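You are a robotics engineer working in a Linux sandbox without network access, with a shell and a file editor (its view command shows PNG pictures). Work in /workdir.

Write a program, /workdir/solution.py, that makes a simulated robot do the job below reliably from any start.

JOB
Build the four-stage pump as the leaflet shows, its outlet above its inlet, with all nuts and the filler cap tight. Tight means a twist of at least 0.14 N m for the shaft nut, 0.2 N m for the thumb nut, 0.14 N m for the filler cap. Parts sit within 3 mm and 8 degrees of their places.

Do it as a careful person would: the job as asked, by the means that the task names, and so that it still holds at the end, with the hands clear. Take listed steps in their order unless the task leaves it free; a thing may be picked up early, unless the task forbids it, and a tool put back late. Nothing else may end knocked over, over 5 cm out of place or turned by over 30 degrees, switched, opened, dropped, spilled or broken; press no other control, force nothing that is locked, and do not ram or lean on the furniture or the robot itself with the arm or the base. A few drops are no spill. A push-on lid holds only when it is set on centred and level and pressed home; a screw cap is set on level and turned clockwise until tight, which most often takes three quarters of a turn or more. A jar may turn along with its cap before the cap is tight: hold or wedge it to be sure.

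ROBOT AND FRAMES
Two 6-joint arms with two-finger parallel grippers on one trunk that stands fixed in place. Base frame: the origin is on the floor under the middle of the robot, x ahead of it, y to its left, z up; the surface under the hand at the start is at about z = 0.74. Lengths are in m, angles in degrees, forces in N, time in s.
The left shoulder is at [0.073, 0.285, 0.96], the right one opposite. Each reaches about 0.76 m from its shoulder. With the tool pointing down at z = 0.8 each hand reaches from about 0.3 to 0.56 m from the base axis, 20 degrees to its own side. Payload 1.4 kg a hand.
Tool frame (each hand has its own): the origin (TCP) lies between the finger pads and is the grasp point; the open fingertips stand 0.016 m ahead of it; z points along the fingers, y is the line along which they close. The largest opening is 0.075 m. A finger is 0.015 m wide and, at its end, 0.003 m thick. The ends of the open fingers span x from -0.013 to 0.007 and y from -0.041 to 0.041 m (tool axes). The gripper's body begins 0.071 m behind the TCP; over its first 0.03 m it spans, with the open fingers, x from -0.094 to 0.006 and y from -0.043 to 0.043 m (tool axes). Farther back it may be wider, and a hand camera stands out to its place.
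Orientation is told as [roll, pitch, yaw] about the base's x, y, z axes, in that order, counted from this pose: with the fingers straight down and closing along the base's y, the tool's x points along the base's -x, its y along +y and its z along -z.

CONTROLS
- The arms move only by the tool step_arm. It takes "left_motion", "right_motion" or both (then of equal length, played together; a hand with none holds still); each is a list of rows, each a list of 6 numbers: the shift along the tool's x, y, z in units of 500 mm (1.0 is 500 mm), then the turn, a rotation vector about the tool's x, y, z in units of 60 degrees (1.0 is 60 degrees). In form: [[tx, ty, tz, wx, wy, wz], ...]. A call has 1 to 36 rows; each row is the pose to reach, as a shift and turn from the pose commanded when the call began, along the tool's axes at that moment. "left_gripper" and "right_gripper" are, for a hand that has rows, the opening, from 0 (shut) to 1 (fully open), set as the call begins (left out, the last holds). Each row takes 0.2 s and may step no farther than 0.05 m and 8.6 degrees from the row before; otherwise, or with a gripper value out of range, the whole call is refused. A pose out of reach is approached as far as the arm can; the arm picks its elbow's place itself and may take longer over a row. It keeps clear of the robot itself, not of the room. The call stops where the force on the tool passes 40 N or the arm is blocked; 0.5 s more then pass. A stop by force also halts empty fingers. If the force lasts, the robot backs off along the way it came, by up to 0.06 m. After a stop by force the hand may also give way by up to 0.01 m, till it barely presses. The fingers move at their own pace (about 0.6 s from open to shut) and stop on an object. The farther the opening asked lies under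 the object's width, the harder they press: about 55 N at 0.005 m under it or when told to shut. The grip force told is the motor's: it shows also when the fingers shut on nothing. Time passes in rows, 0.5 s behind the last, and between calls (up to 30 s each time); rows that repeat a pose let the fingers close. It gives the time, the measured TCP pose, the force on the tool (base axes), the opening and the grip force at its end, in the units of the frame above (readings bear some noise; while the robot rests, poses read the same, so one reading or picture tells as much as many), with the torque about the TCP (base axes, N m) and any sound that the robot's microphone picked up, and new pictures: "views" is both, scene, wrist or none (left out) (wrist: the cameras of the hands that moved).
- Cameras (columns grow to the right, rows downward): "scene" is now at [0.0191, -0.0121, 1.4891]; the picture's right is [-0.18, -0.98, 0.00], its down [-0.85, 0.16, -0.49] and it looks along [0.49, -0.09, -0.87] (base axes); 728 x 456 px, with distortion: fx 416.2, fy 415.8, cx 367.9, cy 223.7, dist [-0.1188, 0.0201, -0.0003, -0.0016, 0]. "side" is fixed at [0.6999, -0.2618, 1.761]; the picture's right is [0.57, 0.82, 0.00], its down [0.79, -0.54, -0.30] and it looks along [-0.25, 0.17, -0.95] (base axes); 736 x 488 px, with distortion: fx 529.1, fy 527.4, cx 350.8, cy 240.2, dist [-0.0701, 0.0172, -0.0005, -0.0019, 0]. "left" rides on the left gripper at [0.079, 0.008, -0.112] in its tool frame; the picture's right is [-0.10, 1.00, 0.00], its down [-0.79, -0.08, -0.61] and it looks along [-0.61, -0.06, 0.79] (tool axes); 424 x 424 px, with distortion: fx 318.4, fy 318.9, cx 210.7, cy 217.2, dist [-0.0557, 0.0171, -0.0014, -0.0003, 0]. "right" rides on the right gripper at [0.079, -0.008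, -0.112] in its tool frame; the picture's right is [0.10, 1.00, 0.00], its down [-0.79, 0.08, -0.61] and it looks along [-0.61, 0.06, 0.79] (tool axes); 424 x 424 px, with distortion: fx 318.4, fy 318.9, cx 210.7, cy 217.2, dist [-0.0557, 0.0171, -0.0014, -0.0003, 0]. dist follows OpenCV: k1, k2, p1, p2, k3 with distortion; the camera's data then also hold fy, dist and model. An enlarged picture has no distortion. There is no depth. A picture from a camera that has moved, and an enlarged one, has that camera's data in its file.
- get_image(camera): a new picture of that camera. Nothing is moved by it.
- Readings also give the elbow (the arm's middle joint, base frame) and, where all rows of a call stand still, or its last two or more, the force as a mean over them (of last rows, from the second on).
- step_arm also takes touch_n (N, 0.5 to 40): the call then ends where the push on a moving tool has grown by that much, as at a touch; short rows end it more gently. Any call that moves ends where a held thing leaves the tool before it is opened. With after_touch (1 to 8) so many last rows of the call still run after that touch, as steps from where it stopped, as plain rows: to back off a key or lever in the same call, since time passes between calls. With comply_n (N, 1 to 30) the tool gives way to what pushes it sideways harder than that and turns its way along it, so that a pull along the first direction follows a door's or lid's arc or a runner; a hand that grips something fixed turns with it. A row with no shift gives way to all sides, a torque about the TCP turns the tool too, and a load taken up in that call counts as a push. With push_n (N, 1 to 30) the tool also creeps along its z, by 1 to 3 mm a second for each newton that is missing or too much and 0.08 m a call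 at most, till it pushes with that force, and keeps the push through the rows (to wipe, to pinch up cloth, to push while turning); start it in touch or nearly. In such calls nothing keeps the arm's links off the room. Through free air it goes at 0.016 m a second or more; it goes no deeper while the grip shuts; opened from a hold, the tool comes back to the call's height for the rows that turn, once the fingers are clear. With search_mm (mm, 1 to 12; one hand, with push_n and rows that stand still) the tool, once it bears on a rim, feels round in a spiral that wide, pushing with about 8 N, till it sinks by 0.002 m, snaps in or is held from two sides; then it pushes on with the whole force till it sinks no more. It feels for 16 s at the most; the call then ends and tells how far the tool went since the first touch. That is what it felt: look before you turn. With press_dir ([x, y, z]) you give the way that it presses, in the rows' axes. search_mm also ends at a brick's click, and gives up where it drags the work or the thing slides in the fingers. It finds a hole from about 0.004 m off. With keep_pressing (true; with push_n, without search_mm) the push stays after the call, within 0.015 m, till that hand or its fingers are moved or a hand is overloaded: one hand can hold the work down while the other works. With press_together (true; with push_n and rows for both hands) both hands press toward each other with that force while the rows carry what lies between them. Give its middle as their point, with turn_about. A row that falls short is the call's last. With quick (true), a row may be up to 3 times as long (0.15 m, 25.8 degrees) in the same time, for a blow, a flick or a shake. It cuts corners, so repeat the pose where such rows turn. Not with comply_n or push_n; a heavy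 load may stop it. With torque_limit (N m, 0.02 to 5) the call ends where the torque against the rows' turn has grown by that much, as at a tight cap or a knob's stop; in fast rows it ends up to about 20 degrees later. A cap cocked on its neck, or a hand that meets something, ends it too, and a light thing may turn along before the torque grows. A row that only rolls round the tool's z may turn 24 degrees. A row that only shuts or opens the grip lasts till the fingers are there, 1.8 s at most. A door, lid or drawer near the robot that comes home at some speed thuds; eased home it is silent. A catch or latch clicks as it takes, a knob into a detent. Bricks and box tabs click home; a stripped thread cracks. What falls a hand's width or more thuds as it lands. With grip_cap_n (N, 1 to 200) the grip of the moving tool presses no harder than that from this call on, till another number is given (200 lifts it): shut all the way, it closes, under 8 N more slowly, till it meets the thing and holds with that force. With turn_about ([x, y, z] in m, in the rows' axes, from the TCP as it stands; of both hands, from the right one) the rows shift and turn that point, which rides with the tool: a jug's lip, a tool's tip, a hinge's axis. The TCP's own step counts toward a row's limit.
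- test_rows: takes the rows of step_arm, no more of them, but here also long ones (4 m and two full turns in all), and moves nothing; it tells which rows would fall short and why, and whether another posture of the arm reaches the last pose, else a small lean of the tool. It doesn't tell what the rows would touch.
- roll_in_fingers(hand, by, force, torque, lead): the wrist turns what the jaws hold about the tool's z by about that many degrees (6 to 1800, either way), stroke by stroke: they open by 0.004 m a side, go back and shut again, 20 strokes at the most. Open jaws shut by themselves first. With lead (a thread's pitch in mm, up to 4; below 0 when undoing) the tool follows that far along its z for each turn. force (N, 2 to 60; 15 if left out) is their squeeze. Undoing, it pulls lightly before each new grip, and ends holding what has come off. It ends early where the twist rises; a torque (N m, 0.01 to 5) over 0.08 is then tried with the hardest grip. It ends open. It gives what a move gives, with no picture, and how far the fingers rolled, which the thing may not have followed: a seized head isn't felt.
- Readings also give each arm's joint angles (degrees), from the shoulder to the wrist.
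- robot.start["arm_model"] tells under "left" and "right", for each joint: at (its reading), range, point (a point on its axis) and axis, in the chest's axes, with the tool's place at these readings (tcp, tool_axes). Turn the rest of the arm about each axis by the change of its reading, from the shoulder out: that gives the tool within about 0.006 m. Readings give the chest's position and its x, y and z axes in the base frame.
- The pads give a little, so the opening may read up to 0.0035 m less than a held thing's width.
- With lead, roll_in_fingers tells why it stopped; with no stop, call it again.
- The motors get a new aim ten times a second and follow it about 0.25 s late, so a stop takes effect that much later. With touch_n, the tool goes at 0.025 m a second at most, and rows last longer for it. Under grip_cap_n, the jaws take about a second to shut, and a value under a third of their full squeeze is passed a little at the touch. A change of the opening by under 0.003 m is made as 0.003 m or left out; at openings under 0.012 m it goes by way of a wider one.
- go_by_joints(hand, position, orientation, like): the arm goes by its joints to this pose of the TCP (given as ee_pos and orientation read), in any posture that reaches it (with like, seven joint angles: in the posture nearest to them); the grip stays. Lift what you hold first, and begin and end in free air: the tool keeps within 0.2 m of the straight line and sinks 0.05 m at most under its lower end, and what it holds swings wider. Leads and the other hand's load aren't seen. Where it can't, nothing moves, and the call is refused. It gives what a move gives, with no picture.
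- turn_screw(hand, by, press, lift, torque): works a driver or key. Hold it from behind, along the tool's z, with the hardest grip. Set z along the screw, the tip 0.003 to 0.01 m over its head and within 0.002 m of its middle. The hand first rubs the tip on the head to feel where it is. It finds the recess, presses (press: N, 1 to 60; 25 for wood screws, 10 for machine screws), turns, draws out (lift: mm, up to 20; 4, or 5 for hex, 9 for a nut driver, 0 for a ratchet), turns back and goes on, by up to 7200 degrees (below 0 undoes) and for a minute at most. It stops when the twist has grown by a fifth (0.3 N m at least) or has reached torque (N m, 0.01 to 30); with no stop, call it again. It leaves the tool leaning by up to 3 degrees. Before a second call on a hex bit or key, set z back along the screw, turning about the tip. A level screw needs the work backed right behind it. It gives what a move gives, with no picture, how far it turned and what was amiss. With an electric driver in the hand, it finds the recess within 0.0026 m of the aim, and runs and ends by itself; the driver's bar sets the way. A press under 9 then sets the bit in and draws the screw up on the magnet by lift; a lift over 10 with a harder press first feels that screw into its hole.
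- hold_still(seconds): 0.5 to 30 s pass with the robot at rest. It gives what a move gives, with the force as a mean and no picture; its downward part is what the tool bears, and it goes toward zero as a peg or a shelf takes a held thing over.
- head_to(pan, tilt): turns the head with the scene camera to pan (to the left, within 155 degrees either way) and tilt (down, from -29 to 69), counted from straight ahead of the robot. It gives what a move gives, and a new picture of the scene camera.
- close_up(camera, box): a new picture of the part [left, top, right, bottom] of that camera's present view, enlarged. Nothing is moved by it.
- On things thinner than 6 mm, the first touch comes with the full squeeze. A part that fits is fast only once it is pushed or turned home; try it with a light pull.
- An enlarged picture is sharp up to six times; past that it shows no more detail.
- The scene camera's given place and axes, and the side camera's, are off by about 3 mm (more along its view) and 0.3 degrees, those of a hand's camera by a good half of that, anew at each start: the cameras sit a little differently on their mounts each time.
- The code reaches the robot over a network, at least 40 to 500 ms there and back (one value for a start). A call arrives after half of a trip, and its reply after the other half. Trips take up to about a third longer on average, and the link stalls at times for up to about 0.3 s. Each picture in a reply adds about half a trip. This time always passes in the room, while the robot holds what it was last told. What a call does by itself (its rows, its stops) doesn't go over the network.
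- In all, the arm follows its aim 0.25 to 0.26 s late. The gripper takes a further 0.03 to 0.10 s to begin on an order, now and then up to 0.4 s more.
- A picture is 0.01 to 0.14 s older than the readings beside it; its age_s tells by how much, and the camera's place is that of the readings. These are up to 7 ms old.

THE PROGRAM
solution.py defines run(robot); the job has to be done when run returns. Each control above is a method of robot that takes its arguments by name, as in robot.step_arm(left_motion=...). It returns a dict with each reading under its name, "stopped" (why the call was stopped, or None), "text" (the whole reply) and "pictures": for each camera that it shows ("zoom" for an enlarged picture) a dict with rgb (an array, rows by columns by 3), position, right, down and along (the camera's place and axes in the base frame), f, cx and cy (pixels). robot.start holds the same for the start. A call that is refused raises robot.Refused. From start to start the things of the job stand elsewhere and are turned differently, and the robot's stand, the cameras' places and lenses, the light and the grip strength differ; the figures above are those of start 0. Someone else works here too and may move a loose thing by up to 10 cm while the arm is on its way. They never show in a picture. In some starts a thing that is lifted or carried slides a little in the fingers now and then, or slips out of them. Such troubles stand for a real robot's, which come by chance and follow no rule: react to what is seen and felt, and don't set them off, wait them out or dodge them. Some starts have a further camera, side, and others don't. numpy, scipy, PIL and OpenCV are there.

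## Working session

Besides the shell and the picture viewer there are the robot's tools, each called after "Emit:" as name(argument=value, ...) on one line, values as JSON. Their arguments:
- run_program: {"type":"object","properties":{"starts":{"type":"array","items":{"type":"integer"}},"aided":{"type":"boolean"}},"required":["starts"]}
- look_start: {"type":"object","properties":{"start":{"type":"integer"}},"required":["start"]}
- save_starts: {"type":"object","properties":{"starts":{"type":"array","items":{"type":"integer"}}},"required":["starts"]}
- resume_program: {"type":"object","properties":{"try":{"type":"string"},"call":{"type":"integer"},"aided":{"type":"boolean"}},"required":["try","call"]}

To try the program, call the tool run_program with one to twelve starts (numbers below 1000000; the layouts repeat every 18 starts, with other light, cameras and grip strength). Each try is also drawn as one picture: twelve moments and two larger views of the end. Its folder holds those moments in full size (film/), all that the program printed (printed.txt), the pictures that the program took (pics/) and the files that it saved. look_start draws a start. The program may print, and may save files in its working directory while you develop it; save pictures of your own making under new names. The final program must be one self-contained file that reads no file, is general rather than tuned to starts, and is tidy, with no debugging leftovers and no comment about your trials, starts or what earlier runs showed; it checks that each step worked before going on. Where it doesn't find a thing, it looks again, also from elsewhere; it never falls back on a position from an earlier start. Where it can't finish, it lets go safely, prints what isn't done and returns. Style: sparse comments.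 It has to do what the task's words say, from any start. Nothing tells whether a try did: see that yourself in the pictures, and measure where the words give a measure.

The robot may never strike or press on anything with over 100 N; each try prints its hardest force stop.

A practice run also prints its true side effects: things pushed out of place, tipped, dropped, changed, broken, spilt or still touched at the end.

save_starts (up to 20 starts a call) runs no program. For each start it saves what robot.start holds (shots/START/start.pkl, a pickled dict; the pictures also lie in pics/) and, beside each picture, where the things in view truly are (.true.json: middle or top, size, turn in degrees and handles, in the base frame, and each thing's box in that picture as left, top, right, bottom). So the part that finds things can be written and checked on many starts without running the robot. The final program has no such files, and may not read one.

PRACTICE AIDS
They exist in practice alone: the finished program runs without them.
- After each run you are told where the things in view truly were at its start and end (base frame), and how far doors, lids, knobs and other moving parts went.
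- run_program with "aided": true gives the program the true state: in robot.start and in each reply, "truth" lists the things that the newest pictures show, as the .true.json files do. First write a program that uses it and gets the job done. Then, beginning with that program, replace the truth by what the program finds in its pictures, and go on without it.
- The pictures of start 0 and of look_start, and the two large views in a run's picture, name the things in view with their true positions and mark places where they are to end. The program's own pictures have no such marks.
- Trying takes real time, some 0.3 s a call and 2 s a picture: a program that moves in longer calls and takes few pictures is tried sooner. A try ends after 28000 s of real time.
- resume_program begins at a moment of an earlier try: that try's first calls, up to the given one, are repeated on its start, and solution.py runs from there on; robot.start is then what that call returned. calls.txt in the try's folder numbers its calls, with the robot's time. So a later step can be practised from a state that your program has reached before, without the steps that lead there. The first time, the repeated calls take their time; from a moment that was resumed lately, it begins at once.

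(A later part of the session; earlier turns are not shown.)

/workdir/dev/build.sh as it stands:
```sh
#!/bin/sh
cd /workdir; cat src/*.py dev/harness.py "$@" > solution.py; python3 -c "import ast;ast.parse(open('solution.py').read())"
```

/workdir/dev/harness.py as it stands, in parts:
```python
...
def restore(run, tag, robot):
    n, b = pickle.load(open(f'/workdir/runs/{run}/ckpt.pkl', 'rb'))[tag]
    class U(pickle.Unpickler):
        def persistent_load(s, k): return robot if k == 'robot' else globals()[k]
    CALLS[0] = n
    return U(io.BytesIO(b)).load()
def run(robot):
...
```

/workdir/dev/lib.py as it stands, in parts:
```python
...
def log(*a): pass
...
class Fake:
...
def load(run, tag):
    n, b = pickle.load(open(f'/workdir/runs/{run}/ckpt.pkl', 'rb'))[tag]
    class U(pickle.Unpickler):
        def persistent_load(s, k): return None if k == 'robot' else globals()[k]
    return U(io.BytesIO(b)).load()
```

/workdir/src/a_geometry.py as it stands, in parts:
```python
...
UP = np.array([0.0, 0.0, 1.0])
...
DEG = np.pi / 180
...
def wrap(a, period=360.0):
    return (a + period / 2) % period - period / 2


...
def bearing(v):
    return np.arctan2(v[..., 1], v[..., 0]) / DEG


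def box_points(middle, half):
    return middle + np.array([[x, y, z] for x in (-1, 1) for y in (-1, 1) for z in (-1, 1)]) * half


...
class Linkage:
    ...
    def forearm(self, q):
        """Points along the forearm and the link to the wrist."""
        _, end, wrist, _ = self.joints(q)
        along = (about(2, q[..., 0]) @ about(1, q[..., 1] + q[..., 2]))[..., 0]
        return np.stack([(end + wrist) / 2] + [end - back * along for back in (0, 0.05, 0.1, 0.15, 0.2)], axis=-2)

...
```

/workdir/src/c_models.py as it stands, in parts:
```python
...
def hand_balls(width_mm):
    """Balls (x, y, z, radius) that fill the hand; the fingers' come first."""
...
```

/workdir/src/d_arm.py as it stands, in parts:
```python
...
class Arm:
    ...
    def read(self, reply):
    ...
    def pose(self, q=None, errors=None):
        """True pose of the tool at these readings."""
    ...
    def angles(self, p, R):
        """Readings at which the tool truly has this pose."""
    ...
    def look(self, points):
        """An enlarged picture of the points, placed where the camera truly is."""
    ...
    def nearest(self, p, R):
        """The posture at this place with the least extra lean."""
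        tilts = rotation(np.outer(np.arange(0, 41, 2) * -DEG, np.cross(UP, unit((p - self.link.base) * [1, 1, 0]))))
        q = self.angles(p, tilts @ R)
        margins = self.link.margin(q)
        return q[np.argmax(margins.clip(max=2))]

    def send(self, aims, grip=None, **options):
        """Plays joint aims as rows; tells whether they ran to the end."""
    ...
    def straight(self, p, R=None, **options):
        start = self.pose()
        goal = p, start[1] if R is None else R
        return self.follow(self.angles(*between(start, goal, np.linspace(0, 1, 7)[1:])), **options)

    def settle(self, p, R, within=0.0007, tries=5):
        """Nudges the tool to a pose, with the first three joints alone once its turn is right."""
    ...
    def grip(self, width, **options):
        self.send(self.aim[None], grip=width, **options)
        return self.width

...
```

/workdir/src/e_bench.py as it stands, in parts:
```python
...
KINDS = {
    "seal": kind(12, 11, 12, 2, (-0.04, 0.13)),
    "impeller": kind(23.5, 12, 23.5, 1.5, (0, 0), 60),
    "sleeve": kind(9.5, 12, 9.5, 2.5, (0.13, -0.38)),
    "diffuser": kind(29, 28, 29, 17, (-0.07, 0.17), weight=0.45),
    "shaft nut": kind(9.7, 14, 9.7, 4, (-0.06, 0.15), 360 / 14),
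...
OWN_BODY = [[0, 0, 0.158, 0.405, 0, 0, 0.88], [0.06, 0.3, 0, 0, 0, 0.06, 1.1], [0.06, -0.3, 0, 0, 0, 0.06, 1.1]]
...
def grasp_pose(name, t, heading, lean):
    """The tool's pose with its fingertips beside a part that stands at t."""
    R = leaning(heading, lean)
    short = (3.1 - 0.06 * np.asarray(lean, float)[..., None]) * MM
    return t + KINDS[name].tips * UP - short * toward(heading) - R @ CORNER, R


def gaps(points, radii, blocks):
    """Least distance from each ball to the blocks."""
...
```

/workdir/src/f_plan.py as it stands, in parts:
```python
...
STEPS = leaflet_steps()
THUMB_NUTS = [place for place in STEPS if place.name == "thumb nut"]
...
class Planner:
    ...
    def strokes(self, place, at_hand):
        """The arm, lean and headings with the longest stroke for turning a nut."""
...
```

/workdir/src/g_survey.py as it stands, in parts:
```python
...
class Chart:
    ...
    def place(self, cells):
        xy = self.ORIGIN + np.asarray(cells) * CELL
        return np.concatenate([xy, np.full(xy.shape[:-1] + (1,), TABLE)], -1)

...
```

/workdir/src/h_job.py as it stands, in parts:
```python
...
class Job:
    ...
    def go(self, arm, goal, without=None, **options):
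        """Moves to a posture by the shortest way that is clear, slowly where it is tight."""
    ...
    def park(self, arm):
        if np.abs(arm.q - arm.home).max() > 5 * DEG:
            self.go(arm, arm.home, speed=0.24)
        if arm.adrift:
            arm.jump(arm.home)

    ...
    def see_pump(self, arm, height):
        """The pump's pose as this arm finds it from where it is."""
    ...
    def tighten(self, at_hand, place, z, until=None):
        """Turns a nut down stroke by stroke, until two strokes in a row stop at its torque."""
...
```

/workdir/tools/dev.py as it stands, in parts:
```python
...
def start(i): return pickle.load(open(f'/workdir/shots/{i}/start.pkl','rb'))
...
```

```bash
cd /workdir; grep -h -E "GAUGE|stands|crack|gauge failed" runs/030*/log.txt | cut -c12-170; echo; awk '$1>=262 && $1<=298' runs/030_start113/log.txt | cut -c1-120; awk '$1>=846 && $1<=851' runs/030_start115/log.txt | cut -c1-330
```

```text
GAUGE shaft nut CW [-4 15 16 14 15 15 16 21 19 21 20 15  9 11 19 24] lag [-1.2 -1.7 -1.7]
GAUGE shaft nut CCW [-6  6  7 12  8 13  8 20 13 13 14 11 10  5  9  6] lag [0.9 1.2 0.7]
GAUGE thumb nut CW [-6 11 19 14 15 11 14 18 23 32 31 31 37 48 35 28] lag [-1.  -1.8 -2.1]
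GAUGE thumb nut CCW [ 6 14 19 17 17 13 17 17  6 17 29 23 19 21 14 23] lag [1.5 0.5 1.6]
GAUGE cap CW [ 1 14 17 11  9  7  3 17 38 47 47 38 27 15  6 28] lag [-0.9 -2.4 -1.8]
GAUGE cap CCW [ 0 18 24 23 23 22 22 19 19 10  7  7  4  3  1  7] lag [1.5 1.2 0.7]
stands 0.65 [ 1.49  0.38 -1.36]
GAUGE shaft nut CW [-4 12  9 16 19 22 20 23 32 33 31 35 29 21 14 14] lag [-1.2 -2.  -1.2]
GAUGE shaft nut CCW [-5  8 19 20 15 15 10 17 12 15 12 14  8 10  8  4] lag [1.5 1.4 0.7]
GAUGE thumb nut CW [-6 20 21 32 23 17 16 24 29 37 37 35 36 47 61 48] lag [-1.8 -2.2 -3.3]
GAUGE thumb nut CCW [ 5 14 19 17 19 18 24  7 20 26 30 22 24 19 20 21] lag [1.8 1.4 1.6]
GAUGE cap CW [-3 16 21 44 54 43 43 35 22 25 38 64 67 61 39 17] lag [-3.1 -1.3 -0.6]
GAUGE cap CCW [ 1 14 18 23 19 21 22 14 12  8 10  3 -4  2  5  4] lag [1.7 1.5 0.4]
stands 0.57 [-0.11 -0.1  -0.77]
GAUGE shaft nut CW [-1 11 17 22 21 21 16 15 12 13 21 24 29 32 25 25] lag [-1.6 -0.8 -1.9]
GAUGE shaft nut CCW [-1 12 14 15 18 14 13 12  8 12 19 16 12 12 11 13] lag [1.2 0.8 1. ]
GAUGE thumb nut CW [-1 21 28 28 24 30 23 23 14 12 26 36 38 39 43 43] lag [-2.  -1.3 -3. ]
GAUGE thumb nut CCW [-13   3   6   6  12  18  18  27  31  30  27  26  19  20  24  18] lag [1.2 2.2 1.4]
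GAUGE cap CW [-3 18 37 37 36 30 27 24 11 35 53 62 49 23 10 19] lag [-2.2 -1.2 -1.5]
GAUGE cap CCW [-5 16 21 21 24 25 23 18 18 14  6  9  7  7  4  3] lag [1.6 1.1 0.5]
stands 0.60 [-0.41  0.01  0.94]
GAUGE shaft nut CW [-4  3 11 19 22 17 17 26 28 30 27 25 18 13 18 25] lag [-1.3 -2.1 -1.6]
GAUGE shaft nut CCW [ 0  6  9 12 11 13 11 18 19 13 14  7  8  8  5  4] lag [1.  1.7 0.6]
GAUGE thumb nut CW [-1 17 28 26 24 26 19 18 21 28 33 40 50 53 50 38] lag [-1.6 -1.2 -2. ]
GAUGE thumb nut CCW [ 0 19 25 24 30 26 24 16 15 19 30 30 26 26 24 21] lag [1.9 0.9 1.7]
GAUGE cap CW [-2 17 20 10 15 23 22 43 61 60 47 41 28 16 27 43] lag [-0.7 -3.8 -3.2]
GAUGE cap CCW [-8 13 22 19 21 20 14 18 12 10  9  7  3  1 -2  0] lag [1.6 1.3 0.6]
stands 0.55 [ 1.53  0.13 -1.17]
GAUGE shaft nut CW [ 0 12 20 21 20 18 24 30 16 16 23 26 26 31 34 30] lag [-1.4 -1.2 -1.9]
GAUGE shaft nut CCW [ 3  1  9  4  5  8  8  8  9 17 14  9  8  4  9  8] lag [1.  1.1 0.4]
GAUGE thumb nut CW [ 2 16 26 30 31 31 33 35 36 43 50 47 39 31 25 14] lag [-2.  -2.4 -1.2]
GAUGE thumb nut CCW [-5 16 29 36 41 38 29 31 26 27 21 23 19 16 17 13] lag [2.3 2.2 1.1]
GAUGE cap CW [ 2 17 22 40 48 57 60 76 65 48 41 26 25 50 70 72] lag [-2.7 -3.9 -3.6]
GAUGE cap CCW [ 4 14 23 20 18 20 22 24 21 20 17 14  9  8  8  6] lag [0.9 1.2 0.1]
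stands 0.61 [ 0.17 -0.12  0.6 ]
GAUGE shaft nut CW [-9 10 12 16 20 14  6  7 11 20 13 17 22 20 12  7] lag [-2.  -1.2 -0.8]
GAUGE shaft nut CCW [-1  9  5 16 15 20 17 30 30 27 19 20 11 10 19 21] lag [1.6 2.  2.2]
GAUGE thumb nut CW [ 2 19 20 24 27 25 28 23 31 27 48 41 34 24  8 18] lag [-1.6 -1.4 -1. ]
GAUGE thumb nut CCW [ 3 14 22 21 16 20 16 17 17 16 17 17 12 16  7 14] lag [1.  1.2 1. ]
GAUGE cap CW [ 3 23 17 24 42 41 39 69 58 45 35 23 12 36 47 57] lag [-1.5 -4.  -4.2]
GAUGE cap CCW [ 9 15 22 16 15 18 12 19 20 15 13 11 10  9  7  5] lag [1.2 1.1 0.2]
stands 0.61 [-0.31  0.38  0.49]

 262   443 pushed [ 3.62  0.47 13.84] [-9.7  3.3  6.4]
 264   452 wiggled [ 3.42  0.35 13.81] [-7.8  1.9  6.4]
 266   462 wiggled [ 3.55  0.34 13.14] [-7.7  2.8  6.3]
 267   466 go left spare 2.0 [11.73 12.23 11.73]
 269   468 held diffuser 0.66 [0.44 0.01 0.22] [-0.03  0.15  0.04]
 270   468 pump 0.78 [0.31 0.4  0.82] [0.01 0.01 0.03]
 276   479 lined up 1.2
 277   479 held diffuser 0.65 [-0.07 -0.02  0.04] [-0.02  0.02  0.02]
 278   479 pump 0.78 [ 0.07 -0.04  0.47] [0.   0.02 0.02]
 279   481 lined up 0.7
 280   481 held diffuser 0.68 [ 0.01 -0.01 -0.02] [ 0.04 -0.03 -0.06]
 281   481 pump 0.79 [0.39 0.82 0.29] [-0.01  0.06  0.05]
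 284   487 lined up 1.0
 285   489 lower 151.4 [-0.68 -0.44  0.05] [-0.9  0.1  0. ]
 286   490 lower 144.4 [0.4  0.23 1.65] [-0.4 -0.3  1.1]
 287   492 lower 136.5 [-1.54 -1.08 -0.53] [1.1 0.2 0.7]
 288   494 lower 128.5 [-0.09  0.47  1.02] [-0.8  0.   1.2]
 289   496 lower 109.5 [-0.11 -1.13  1.05] [0.7 0.4 1.7]
 290   498 lower 73.0 [-1.35 -0.77  0.83] [-3.3  1.5  0.9]
 291   500 lower 63.0 [2.32 0.76 6.68] [ 0.9 -1.9  1. ]
 292   502 pushed [2.23 0.34 6.3 ] [-5.1  1.   2.5]
 294   510 wiggled [0.22 0.57 4.13] [-5.4  0.3  3.8]
 296   519 wiggled [0.38 0.51 3.45] [-4.3 -0.3  3.5]
 297   523 TROUBLE the diffuser does not go onto its post
 297   523 CHECKPOINT t3.0 297
 297   523 go left spare 1.8 [13.16 13.16 15.  ]
 846  1376 identify [0.16 0.51] 10 None 0.42
 847  1376 identify [0.4  0.25] 8 None 0.42
 847  1376 go right spare 2.0 [ 8.52 41.38  8.52]
 849  1386 sight head 0.80 [ 1.52 -0.97  3.74] [ 0.29  0.02 52.75]
 849  1386 plan head right {'cost': 2.285, 'lean': 47.5, 'pick': 82.752, 'place': 30.354, 'lowest': 0.149}
 849  1386 go right spare 2.0 [10.37 25.27 10.37]
 850  1388    >> step_arm None right hand out of reach, approached as far as the arm can: row 5 (row 5: the arm would meet the robot's body; short by 0.009 m and 0.0 degrees)
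 850  1388 TROUBLE the arm was stopped: None
 850  1388 CHECKPOINT t13.0 850
```

```bash
cd /workdir; grep CHECKPOINT runs/030_start118/log.txt | tail -8 | tr '\n' ';'; tail -3 runs/030_start118/calls.txt; cat > dev/twist.py <<'E'
def ramp(job, place, legs):
    size, bench, robot = KINDS[place.name], job.bench, job.robot
    arm, lean, first, last = job.planner.strokes(place, None)
    h = (first + last) / 2; post = bench.at(place.y, place.seat)
    job.go(arm, arm.nearest(*grasp_pose(place.name, post + .02 * UP, h, lean)), grip=size.opening)
    _, pump = job.see_pump(arm, min(place.seat, .17)); post = pump.t + pump.R @ [0, place.y, place.seat]
    at = lambda a: grasp_pose(place.name, post, h + a, lean)
    def yaw():
        arm.look(box_points(post + .01 * UP, [.01, .01, .005]))
        T = robot.truth['things'] if isinstance(robot.truth, dict) else robot.truth
        T = [x for x in T if place.name in x['name']]
        x = min(T, key=lambda x: abs(x['centre'][1] - post[1]), default=None)
        return (x['yaw'], x['centre'][2]) if x else (np.nan, np.nan)
    y0 = None
    for a0, a1, stride in legs:
        sign = np.sign(a1 - a0)
        arm.straight(*at(a0 - 3 * sign), speed=.04); arm.straight(*at(a0), speed=.04); arm.settle(*at(a0))
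        if y0 is None: y0 = yaw()[0]; log('T yaw0', y0, robot.truth if np.isnan(y0) else '')
        arm.grip(size.squeeze); off = arm.aim - arm.angles(*at(a0)); rows = []
        for a in np.arange(a0, a1 + sign * .1, sign * stride):
            arm.send(np.tile(arm.angles(*at(a)) + off, (6, 1))); p, R = arm.pose()
            tq = (arm.torque + np.cross(p - post, arm.force))[2]; y, z = yaw()
            rows.append('%.0f:%.0f:%.0f' % (bearing(-R[:, 0]) - h - a0, wrap(y - y0), 100 * tq))
        arm.grip(size.opening)
        log('T', place.name, 'z', z, ' '.join(rows))
    job.tighten(arm, place, place.seat); log('T after tighten', wrap(yaw()[0] - y0))
    job.park(arm)
def main(robot):
    late = robot.start['clock'] > 1800
    job = restore('030_start118', 18 if late else 12, robot)
    for arm in job.arms: job.park(arm)
    legs = [(24, -24, 3), (-45, 45, 5), (45, -45, 5)]
    if late:
        ramp(job, THUMB_NUTS[1], legs); ramp(job, THUMB_NUTS[0], legs)
    else: ramp(job, STEPS[11], legs)
E
dev/build.sh dev/twist.py
cat > /tmp/a.py <<'E'
exec(open('/workdir/dev/lib.py').read())
job=load('030_start115','t13.0'); 
for m in pickle.load(open('runs/030_start115/moves.pkl','rb')):
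    if m[0] in (848,850,865,880,895) or 905<m[0]<918 :
        arm=job.arms[m[1]=='right']; q=m[4]; p,R=arm.pose(q); F=arm.forearm(p,R)
        B=hand_balls(40); P=p+B[:,:3]@R.T
        print(m[0],m[1],(q/DEG).round(),p.round(3),'fore',(gaps(F,0.048,OWN_BODY)*1e3).round(),'hand %.0f'%(gaps(P,B[:,3],OWN_BODY).min()*1e3), F[1].round(3), F[-1].round(3))
E
python3 /tmp/a.py; grep -E "plan head|body" runs/030_start115/log.txt | cut -c1-150
```

```text
 487   679 CHECKPOINT 11 487; 693  1104 CHECKPOINT 12 693; 734  1161 CHECKPOINT 13 734; 768  1206 CHECKPOINT 14 768; 800  1247 CHECKPOINT 15 800; 835  1295 CHECKPOINT 16 835; 945  1525 CHECKPOINT 17 945;1210  2021 CHECKPOINT 18 1210;1385 2347.5 s go_by_joints
1386 2348.5 s step_arm
1387 2348.6 s close_up
 849  1386 plan head right {'cost': 2.285, 'lean': 47.5, 'pick': 82.752, 'place': 30.354, 'lowest': 0.149}
 850  1388    >> step_arm None right hand out of reach, approached as far as the arm can: row 5 (row 5: the arm would meet the robot's body; short by 
 864  1406 plan head left {'cost': 3.228, 'lean': 20.0, 'pick': 72.93, 'place': 20.354, 'lowest': 0.149}
 865  1408    >> step_arm None left hand out of reach, approached as far as the arm can: row 5 (row 5: the arm would meet the robot's body; short by 0
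 879  1427 plan head right {'cost': 3.331, 'lean': 57.5, 'pick': 82.59, 'place': 30.354, 'lowest': 0.149}
 880  1429    >> step_arm None right hand out of reach, approached as far as the arm can: row 4 (row 4: the arm would meet the robot's body; short by 
 894  1451 plan head right {'cost': 3.875, 'lean': 40.0, 'pick': 77.869, 'place': 25.354, 'lowest': 0.149}
 895  1453    >> step_arm None right hand out of reach, approached as far as the arm can: row 5 (row 5: the arm would meet the robot's body; short by 
 909  1471 plan head left {'cost': 4.301, 'lean': 5.0, 'pick': 67.918, 'place': 15.354, 'lowest': 0.149}Traceback (most recent call last):
  File "/tmp/a.py", line 2, in <module>
    job=load('030_start115','t13.0');
  File "<string>", line 99, in load
AttributeError: Can't get attribute 'Refused' on <module '__main__' from '/tmp/a.py'>
```

```bash
cd /workdir; python3 - <<'E'
s=open('dev/lib.py').read()
s=s.replace("        def persistent_load(s, k): return None if k == 'robot' else globals()[k]\n","        def persistent_load(s, k): return None if k == 'robot' else globals()[k]\n        def find_class(s, m, n): return Trouble if n == 'Refused' else super().find_class(m, n)\n")
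open('dev/lib.py','w').write(s)
s=open('dev/harness.py').read()
s=s.replace("        def persistent_load(s, k): return robot if k == 'robot' else globals()[k]\n","        def persistent_load(s, k): return robot if k == 'robot' else globals()[k]\n        def find_class(s, m, n): return robot.Refused if n == 'Refused' else super().find_class(m, n)\n")
open('dev/harness.py','w').write(s)
E
dev/build.sh dev/twist.py; python3 /tmp/a.py; grep -h "robot's body" runs/02[6-9]*/log.txt runs/030*/log.txt | cut -c1-200
```

```text
848 right [ 72.  50. -18. -78.  10.   1.] [0.225 0.289 0.855] fore [ 87.  99. 123. 151. 185. 200.] hand 24 [0.198 0.146 1.054] [ 0.146 -0.013  1.164]
850 right [ 71.  55. -15. -86.  10.   2.] [0.227 0.288 0.805] fore [ 63.  83. 112. 143. 174. 206.] hand 19 [0.199 0.145 1.004] [0.152 0.002 1.136]
865 left [ -6. -10.  66. -59.  18.  78.] [0.224 0.294 0.806] fore [51. 48. 20.  5. 30. 70.] hand 10 [0.215 0.279 1.052] [0.104 0.289 1.218]
880 right [  71.   52.   -1. -107.   12.    0.] [0.227 0.287 0.804] fore [ 39.  52.  88. 126. 165. 204.] hand 18 [0.192 0.112 0.974] [ 0.152 -0.004  1.132]
895 right [ 73.  59. -28. -70.   5.  -2.] [0.226 0.29  0.807] fore [ 70.  79. 101. 128. 159. 195.] hand 16 [0.198 0.173 1.023] [0.148 0.012 1.129]
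908 left [-21. -16.  58. -38.  33.  95.] [0.226 0.291 0.861] fore [57. 59. 28. 23. 49. 82.] hand 21 [0.212 0.232 1.097] [0.074 0.286 1.23 ]
910 left [  9.  -4.  62. -59.   2.  59.] [0.224 0.297 0.806] fore [68. 66. 39. 22. 36. 71.] hand 24 [0.232 0.323 1.05 ] [0.127 0.306 1.219]
912 left [  9.  -1.  61. -59.   3.  59.] [0.224 0.297 0.802] fore [75. 74. 49. 30. 39. 71.] hand 26 [0.241 0.324 1.045] [0.14  0.308 1.217]
913 left [  9.  -3.  63. -61.   2.  59.] [0.224 0.297 0.802] fore [68. 66. 41. 22. 35. 70.] hand 24 [0.233 0.323 1.046] [0.132 0.307 1.217]
914 left [  9.   1.  64. -67.   2.  59.] [0.224 0.297 0.784] fore [68. 66. 45. 27. 35. 66.] hand 14 [0.233 0.323 1.028] [0.15 0.31 1.21]
915 left [  9.   1.  65. -67.   2.  58.] [0.224 0.297 0.784] fore [67. 66. 45. 26. 34. 66.] hand 13 [0.232 0.323 1.028] [0.15 0.31 1.21]
916 left [  9.   1.  65. -67.   2.  58.] [0.224 0.297 0.784] fore [67. 65. 44. 26. 34. 66.] hand 13 [0.232 0.323 1.028] [0.149 0.31  1.21 ]
917 left [  9.   1.  65. -67.   2.  59.] [0.224 0.297 0.784] fore [67. 65. 44. 26. 34. 66.] hand 14 [0.232 0.324 1.028] [0.149 0.31  1.21 ]
 422   592    >> step_arm None left hand out of reach, approached as far as the arm can: row 1 (row 1: the arm would meet the robot's body; short by 0.004 m and 0.0 degrees)
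 423   593    >> step_arm None left hand out of reach, approached as far as the arm can: row 3 (row 3: the arm would meet the robot's body; short by 0.004 m and 1.0 degrees)
 424   594    >> step_arm None left hand out of reach, approached as far as the arm can: row 2 (row 2: the arm would meet the robot's body; short by 0.004 m and 0.0 degrees)
 425   595    >> step_arm None left hand out of reach, approached as far as the arm can: row 2 (row 2: the arm would meet the robot's body; short by 0.004 m and 0.0 degrees)
 426   596    >> step_arm None left hand out of reach, approached as far as the arm can: row 2 (row 2: the arm would meet the robot's body; short by 0.004 m and 0.0 degrees)
 452   625    >> step_arm None left hand out of reach, approached as far as the arm can: row 4 (row 4: the arm would meet the robot's body; short by 0.003 m and 1.0 degrees)
 453   626    >> step_arm None left hand out of reach, approached as far as the arm can: row 1 (row 1: the arm would meet the robot's body; short by 0.004 m and 0.0 degrees)
 454   627    >> step_arm None left hand out of reach, approached as far as the arm can: row 2 (row 2: the arm would meet the robot's body; short by 0.004 m and 1.0 degrees)
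 455   628    >> step_arm None left hand out of reach, approached as far as the arm can: row 2 (row 2: the arm would meet the robot's body; short by 0.004 m and 1.0 degrees)
 456   629    >> step_arm None left hand out of reach, approached as far as the arm can: row 2 (row 2: the arm would meet the robot's body; short by 0.004 m and 1.0 degrees)
 457   630    >> step_arm None left hand out of reach, approached as far as the arm can: row 2 (row 2: the arm would meet the robot's body; short by 0.004 m and 1.0 degrees)
 483   657    >> step_arm None left hand out of reach, approached as far as the arm can: row 1 (row 1: the arm would meet the robot's body; short by 0.005 m and 1.0 degrees)
 484   658    >> step_arm None left hand out of reach, approached as far as the arm can: row 2 (row 2: the arm would meet the robot's body; short by 0.004 m and 1.0 degrees)
 485   660    >> step_arm None left hand out of reach, approached as far as the arm can: row 2 (row 2: the arm would meet the robot's body; short by 0.004 m and 1.0 degrees)
 486   661    >> step_arm None left hand out of reach, approached as far as the arm can: row 2 (row 2: the arm would meet the robot's body; short by 0.004 m and 1.0 degrees)
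 487   662    >> step_arm None left hand out of reach, approached as far as the arm can: row 2 (row 2: the arm would meet the robot's body; short by 0.004 m and 1.0 degrees)
 512   688    >> step_arm None left hand out of reach, approached as far as the arm can: row 1 (row 1: the arm would meet the robot's body; short by 0.004 m and 0.0 degrees)
 513   689    >> step_arm None left hand out of reach, approached as far as the arm can: row 3 (row 3: the arm would meet the robot's body; short by 0.005 m and 1.0 degrees)
 514   690    >> step_arm None left hand out of reach, approached as far as the arm can: row 2 (row 2: the arm would meet the robot's body; short by 0.003 m and 1.0 degrees)
 515   691    >> step_arm None left hand out of reach, approached as far as the arm can: row 2 (row 2: the arm would meet the robot's body; short by 0.004 m and 1.0 degrees)
 516   692    >> step_arm None left hand out of reach, approached as far as the arm can: row 2 (row 2: the arm would meet the robot's body; short by 0.004 m and 1.0 degrees)
 543   722    >> step_arm None left hand out of reach, approached as far as the arm can: row 1 (row 1: the arm would meet the robot's body; short by 0.006 m and 1.0 degrees)
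 544   722    >> step_arm None left hand out of reach, approached as far as the arm can: row 2 (row 2: the arm would meet the robot's body; short by 0.004 m and 1.0 degrees)
 545   724    >> step_arm None left hand out of reach, approached as far as the arm can: row 2 (row 2: the arm would meet the robot's body; short by 0.004 m and 1.0 degrees)
 546   725    >> step_arm None left hand out of reach, approached as far as the arm can: row 2 (row 2: the arm would meet the robot's body; short by 0.004 m and 1.0 degrees)
 547   726    >> step_arm None left hand out of reach, approached as far as the arm can: row 2 (row 2: the arm would meet the robot's body; short by 0.004 m and 1.0 degrees)
 572   752    >> step_arm None left hand out of reach, approached as far as the arm can: row 3 (row 3: the arm would meet the robot's body; short by 0.003 m and 0.0 degrees)
 575   756    >> step_arm None left hand out of reach, approached as far as the arm can: row 1 (row 1: the arm would meet the robot's body; short by 0.005 m and 0.0 degrees)
 576   757    >> step_arm None left hand out of reach, approached as far as the arm can: row 2 (row 2: the arm would meet the robot's body; short by 0.004 m and 1.0 degrees)
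 577   758    >> step_arm None left hand out of reach, approached as far as the arm can: row 2 (row 2: the arm would meet the robot's body; short by 0.004 m and 1.0 degrees)
 578   759    >> step_arm None left hand out of reach, approached as far as the arm can: row 2 (row 2: the arm would meet the robot's body; short by 0.004 m and 1.0 degrees)
 579   760    >> step_arm None left hand out of reach, approached as far as the arm can: row 2 (row 2: the arm would meet the robot's body; short by 0.004 m and 1.0 degrees)
 604   787    >> step_arm None left hand out of reach, approached as far as the arm can: row 1 (row 1: the arm would meet the robot's body; short by 0.004 m and 0.0 degrees)
 605   788    >> step_arm None left hand out of reach, approached as far as the arm can: row 3 (row 3: the arm would meet the robot's body; short by 0.004 m and 1.0 degrees)
 606   789    >> step_arm None left hand out of reach, approached as far as the arm can: row 2 (row 2: the arm would meet the robot's body; short by 0.004 m and 0.0 degrees)
 607   790    >> step_arm None left hand out of reach, approached as far as the arm can: row 2 (row 2: the arm would meet the robot's body; short by 0.004 m and 0.0 degrees)
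 608   791    >> step_arm None left hand out of reach, approached as far as the arm can: row 2 (row 2: the arm would meet the robot's body; short by 0.004 m and 0.0 degrees)
 635   821    >> step_arm None left hand out of reach, approached as far as the arm can: row 1 (row 1: the arm would meet the robot's body; short by 0.005 m and 1.0 degrees)
 636   822    >> step_arm None left hand out of reach, approached as far as the arm can: row 2 (row 2: the arm would meet the robot's body; short by 0.004 m and 1.0 degrees)
 637   823    >> step_arm None left hand out of reach, approached as far as the arm can: row 2 (row 2: the arm would meet the robot's body; short by 0.004 m and 1.0 degrees)
 638   824    >> step_arm None left hand out of reach, approached as far as the arm can: row 2 (row 2: the arm would meet the robot's body; short by 0.004 m and 1.0 degrees)
 639   825    >> step_arm None left hand out of reach, approached as far as the arm can: row 2 (row 2: the arm would meet the robot's body; short by 0.004 m and 1.0 degrees)
 850  1388    >> step_arm None right hand out of reach, approached as far as the arm can: row 5 (row 5: the arm would meet the robot's body; short by 0.009 m and 0.0 degrees)
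 865  1408    >> step_arm None left hand out of reach, approached as far as the arm can: row 5 (row 5: the arm would meet the robot's body; short by 0.004 m and 0.0 degrees)
 880  1429    >> step_arm None right hand out of reach, approached as far as the arm can: row 4 (row 4: the arm would meet the robot's body; short by 0.008 m and 0.0 degrees)
 895  1453    >> step_arm None right hand out of reach, approached as far as the arm can: row 5 (row 5: the arm would meet the robot's body; short by 0.006 m and 1.0 degrees)
```

Emit:
resume_program(try="030_start118", call=693, aided=true)

```text
start 118: the program ran to its end; ended at 1275 s after 153 calls; force stops 0; side effects: none; picture: runs/031_start118/film.png
truly, at the start (base frame, m): shaft seal middle [0.388, -0.035, 0.749], turned -91.0 degrees; impeller middle [0.326, 0.212, 0.746], turned 96.0 degrees; shaft sleeve middle [0.386, -0.088, 0.75], turned -91.0 degrees; diffuser middle [0.645, 0.094, 0.754], turned 165.0 degrees; impeller middle [0.502, -0.211, 0.746], turned 143.0 degrees; shaft sleeve middle [0.385, -0.141, 0.75], turned -91.0 degrees; diffuser middle [0.542, 0.234, 0.754], turned -14.0 degrees; impeller middle [0.599, -0.077, 0.746], turned -5.0 degrees; shaft sleeve middle [0.384, -0.194, 0.75], turned -91.0 degrees; diffuser middle [0.651, 0.445, 0.754], turned -73.0 degrees; impeller middle [0.622, -0.226, 0.746], turned -65.0 degrees; diffuser middle [0.535, 0.411, 0.754], turned 122.0 degrees; outlet head middle [0.355, 0.324, 0.76], turned -67.0 degrees; rod collar middle [0.333, -0.034, 0.748], turned -91.0 degrees; rod collar middle [0.331, -0.087, 0.748], turned -91.0 degrees; shaft nut middle [0.382, -0.247, 0.751], turned -91.0 degrees
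truly, at the end (base frame, m): shaft seal middle [0.49, 0.1, 0.791], turned -51.0 degrees; impeller middle [0.49, 0.1, 0.803], turned 29.0 degrees; shaft sleeve middle [0.49, 0.1, 0.815], turned -44.0 degrees; diffuser middle [0.645, 0.094, 0.754], turned 165.0 degrees; impeller middle [0.49, 0.1, 0.875], turned 83.0 degrees; shaft sleeve middle [0.49, 0.1, 0.839], turned -46.0 degrees; diffuser middle [0.49, 0.1, 0.83], turned -13.0 degrees; impeller middle [0.49, 0.1, 0.827], turned -31.0 degrees; shaft sleeve middle [0.49, 0.1, 0.863], turned -49.0 degrees; diffuser middle [0.49, 0.099, 0.854], turned -86.0 degrees; impeller middle [0.49, 0.1, 0.851], turned -94.0 degrees; diffuser middle [0.49, 0.1, 0.806], turned 113.0 degrees; outlet head middle [0.355, 0.324, 0.76], turned -67.0 degrees; rod collar middle [0.333, -0.034, 0.748], turned -91.0 degrees; rod collar middle [0.331, -0.087, 0.748], turned -91.0 degrees; shaft nut middle [0.49, 0.1, 0.888], turned -80.0 degrees

calls 846 clock 1275 real 339 cpu 3
```

```bash
cd /workdir; ls; ls runs | tail -20; wc -l src/*.py; grep " T " runs/031_start118/log.txt
```

```text
bak
dev
pics
runs
shots
solution.py
src
start0
tools
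028_start110
028_start112
028_start113
028_start114
028_start115
028_start116
028_start117
028_start118
028_start120
028_start122
028_start124
028_start125
029_start114
030_start113
030_start114
030_start115
030_start118
030_start120
030_start125
031_start118
  138 src/a_geometry.py
  259 src/b_vision.py
  199 src/c_models.py
  246 src/d_arm.py
  180 src/e_bench.py
  170 src/f_plan.py
  200 src/g_survey.py
  555 src/h_job.py
 1947 total
 700  1117 T yaw0 -74.0 
 736  1153 T shaft nut z 0.888 -0:0:4 -2:0:21 -5:0:17 -7:-2:27 -10:-4:27 -13:-6:30 -16:-7:34 -19:-8:34 -22:-9:32 -25:-9:30 -28:-10:29 -32:-10:19 -35:-10:17 -38:-10:22 -41:-10:18 -43:-10:23 -46:-11:32
 780  1198 T shaft nut z 0.888 -0:-11:-1 3:-8:-22 8:-3:-25 14:2:-19 19:7:-17 24:12:-18 29:17:-10 34:22:-12 39:28:-10 44:33:-9 49:38:-10 54:43:-10 59:48:-9 64:53:-9 69:58:-8 75:64:-5 80:69:-5 84:74:-8 90:80:-5
 827  1248 T shaft nut z 0.888 -0:80:4 -5:76:4 -10:71:5 -15:66:5 -20:62:5 -25:57:8 -30:52:7 -35:47:1 -40:43:4 -45:38:5 -50:33:10 -54:28:7 -60:23:10 -64:18:15 -69:14:15 -74:10:20 -79:5:19 -84:1:26 -89:-3:25
 844  1269 T after tighten -6.0
```

```bash
cd /workdir; cat dev/twist.py; cat dev/harness.py; cat dev/full.py; cat dev/build.sh
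```

```text
def ramp(job, place, legs):
    size, bench, robot = KINDS[place.name], job.bench, job.robot
    arm, lean, first, last = job.planner.strokes(place, None)
    h = (first + last) / 2; post = bench.at(place.y, place.seat)
    job.go(arm, arm.nearest(*grasp_pose(place.name, post + .02 * UP, h, lean)), grip=size.opening)
    _, pump = job.see_pump(arm, min(place.seat, .17)); post = pump.t + pump.R @ [0, place.y, place.seat]
    at = lambda a: grasp_pose(place.name, post, h + a, lean)
    def yaw():
        arm.look(box_points(post + .01 * UP, [.01, .01, .005]))
        T = robot.truth['things'] if isinstance(robot.truth, dict) else robot.truth
        T = [x for x in T if place.name in x['name']]
        x = min(T, key=lambda x: abs(x['centre'][1] - post[1]), default=None)
        return (x['yaw'], x['centre'][2]) if x else (np.nan, np.nan)
    y0 = None
    for a0, a1, stride in legs:
        sign = np.sign(a1 - a0)
        arm.straight(*at(a0 - 3 * sign), speed=.04); arm.straight(*at(a0), speed=.04); arm.settle(*at(a0))
        if y0 is None: y0 = yaw()[0]; log('T yaw0', y0, robot.truth if np.isnan(y0) else '')
        arm.grip(size.squeeze); off = arm.aim - arm.angles(*at(a0)); rows = []
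        for a in np.arange(a0, a1 + sign * .1, sign * stride):
            arm.send(np.tile(arm.angles(*at(a)) + off, (6, 1))); p, R = arm.pose()
            tq = (arm.torque + np.cross(p - post, arm.force))[2]; y, z = yaw()
            rows.append('%.0f:%.0f:%.0f' % (bearing(-R[:, 0]) - h - a0, wrap(y - y0), 100 * tq))
        arm.grip(size.opening)
        log('T', place.name, 'z', z, ' '.join(rows))
    job.tighten(arm, place, place.seat); log('T after tighten', wrap(yaw()[0] - y0))
    job.park(arm)
def main(robot):
    late = robot.start['clock'] > 1800
    job = restore('030_start118', 18 if late else 12, robot)
    for arm in job.arms: job.park(arm)
    legs = [(24, -24, 3), (-45, 45, 5), (45, -45, 5)]
    if late:
        ramp(job, THUMB_NUTS[1], legs); ramp(job, THUMB_NUTS[0], legs)
    else: ramp(job, STEPS[11], legs)


# ===== dev harness =====
import pickle, time, sys, traceback, io
np.set_printoptions(precision=2, suppress=True, linewidth=200)
real_run = run
View.__getstate__ = lambda s: {k: v for k, v in vars(s).items() if k not in ('rgb', 'channels', 'mask')}
RAW = []; KEPT = []; CALLS = [0]; CKPT = {}; LOG = []; CLOCK = [0]
def keep(tag, view, **k):
    d = dict(tag=tag, png=cv2.imencode('.jpg', view.rgb, [cv2.IMWRITE_JPEG_QUALITY, 96])[1], p=view.p, R=view.R, f=view.f, c=view.c, call=CALLS[0], mask=cv2.imencode('.png', view.mask)[1]); d.update(k); KEPT.append(d)
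def log(*a):
    LOG.append('%4d %5.0f ' % (CALLS[0], CLOCK[0]) + ' '.join(str(x) for x in a))
    with open('live.txt', 'a') as f: f.write(LOG[-1] + '\n')
def sounds(arm):
    return ''
class Proxy:
    def __init__(s, robot): s._r = robot; s.start = robot.start; s.Refused = robot.Refused; s.truth = robot.start.get('truth'); s.seen = set()
    def __getattr__(s, name):
        f = getattr(s._r, name)
        def call(**k):
            CALLS[0] += 1
            r = f(**k)
            RAW.append((CALLS[0], name, {k: v for k, v in r.items() if k not in ('pictures', 'text', 'truth')}, {k: (v['position'], v['right'], v['down'], v['along']) for k, v in r.get('pictures', {}).items()}))
            CLOCK[0] = r.get('clock', CLOCK[0])
            if r.get('truth'): s.truth = r['truth']
            extra = [l for l in r['text'].split('\n') if not l.startswith(('clock', 'left_', 'right_', 'left joints', 'right joints', 'chest', 'head pan')) and l.strip()]
            if name != 'close_up' and (extra or r.get('stopped')): log('   >>', name, r.get('stopped'), ' | '.join(extra)[:300])
            return r
        return call
class _P(pickle.Pickler):
    def persistent_id(s, o):
        if isinstance(o, Proxy): return 'robot'
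        if isinstance(o, type) and globals().get(o.__name__) is o and o is not SimpleNamespace: return o.__name__
def checkpoint(tag, state):
    b = io.BytesIO(); _P(b).dump(state); CKPT[tag] = (CALLS[0], b.getvalue()); log('CHECKPOINT', tag, CALLS[0])
def restore(run, tag, robot):
    n, b = pickle.load(open(f'/workdir/runs/{run}/ckpt.pkl', 'rb'))[tag]
    class U(pickle.Unpickler):
        def persistent_load(s, k): return robot if k == 'robot' else globals()[k]
        def find_class(s, m, n): return robot.Refused if n == 'Refused' else super().find_class(m, n)
    CALLS[0] = n
    return U(io.BytesIO(b)).load()
def run(robot):
    t0 = time.time()
    try: main(Proxy(robot))
    except Exception:
        log(traceback.format_exc()); print(traceback.format_exc()[-500:])
    pickle.dump(KEPT, open('kept.pkl', 'wb')); pickle.dump(MOVES, open('moves.pkl', 'wb')); pickle.dump(RAW, open('raw.pkl', 'wb')); pickle.dump(CKPT, open('ckpt.pkl', 'wb')); open('log.txt', 'w').write('\n'.join(LOG) + '\n')
    print(' | '.join(l.split(None, 3)[0] + ' ' + l.split(None, 3)[3][:46] for l in LOG if ' TROUBLE ' in l)[:600])
    print('calls', CALLS[0], 'clock %.0f' % CLOCK[0], 'real %.0f' % (time.time() - t0), 'cpu %.0f' % time.process_time())
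MOVES = []
_follow = Arm.follow
def _logged(self, path, **k):
    before = (self.aim, self.q); r = _follow(self, path, **k)
    MOVES.append((CALLS[0], self.hand, before[0], before[1], np.atleast_2d(path)[-1], self.aim, self.q, k.get('speed', .2), k.get('keep', 1), self.held and self.held.name))
    return r
Arm.follow = _logged
def main(robot): real_run(robot)
#!/bin/sh
cd /workdir; cat src/*.py dev/harness.py "$@" > solution.py; python3 -c "import ast;ast.parse(open('solution.py').read())"
```

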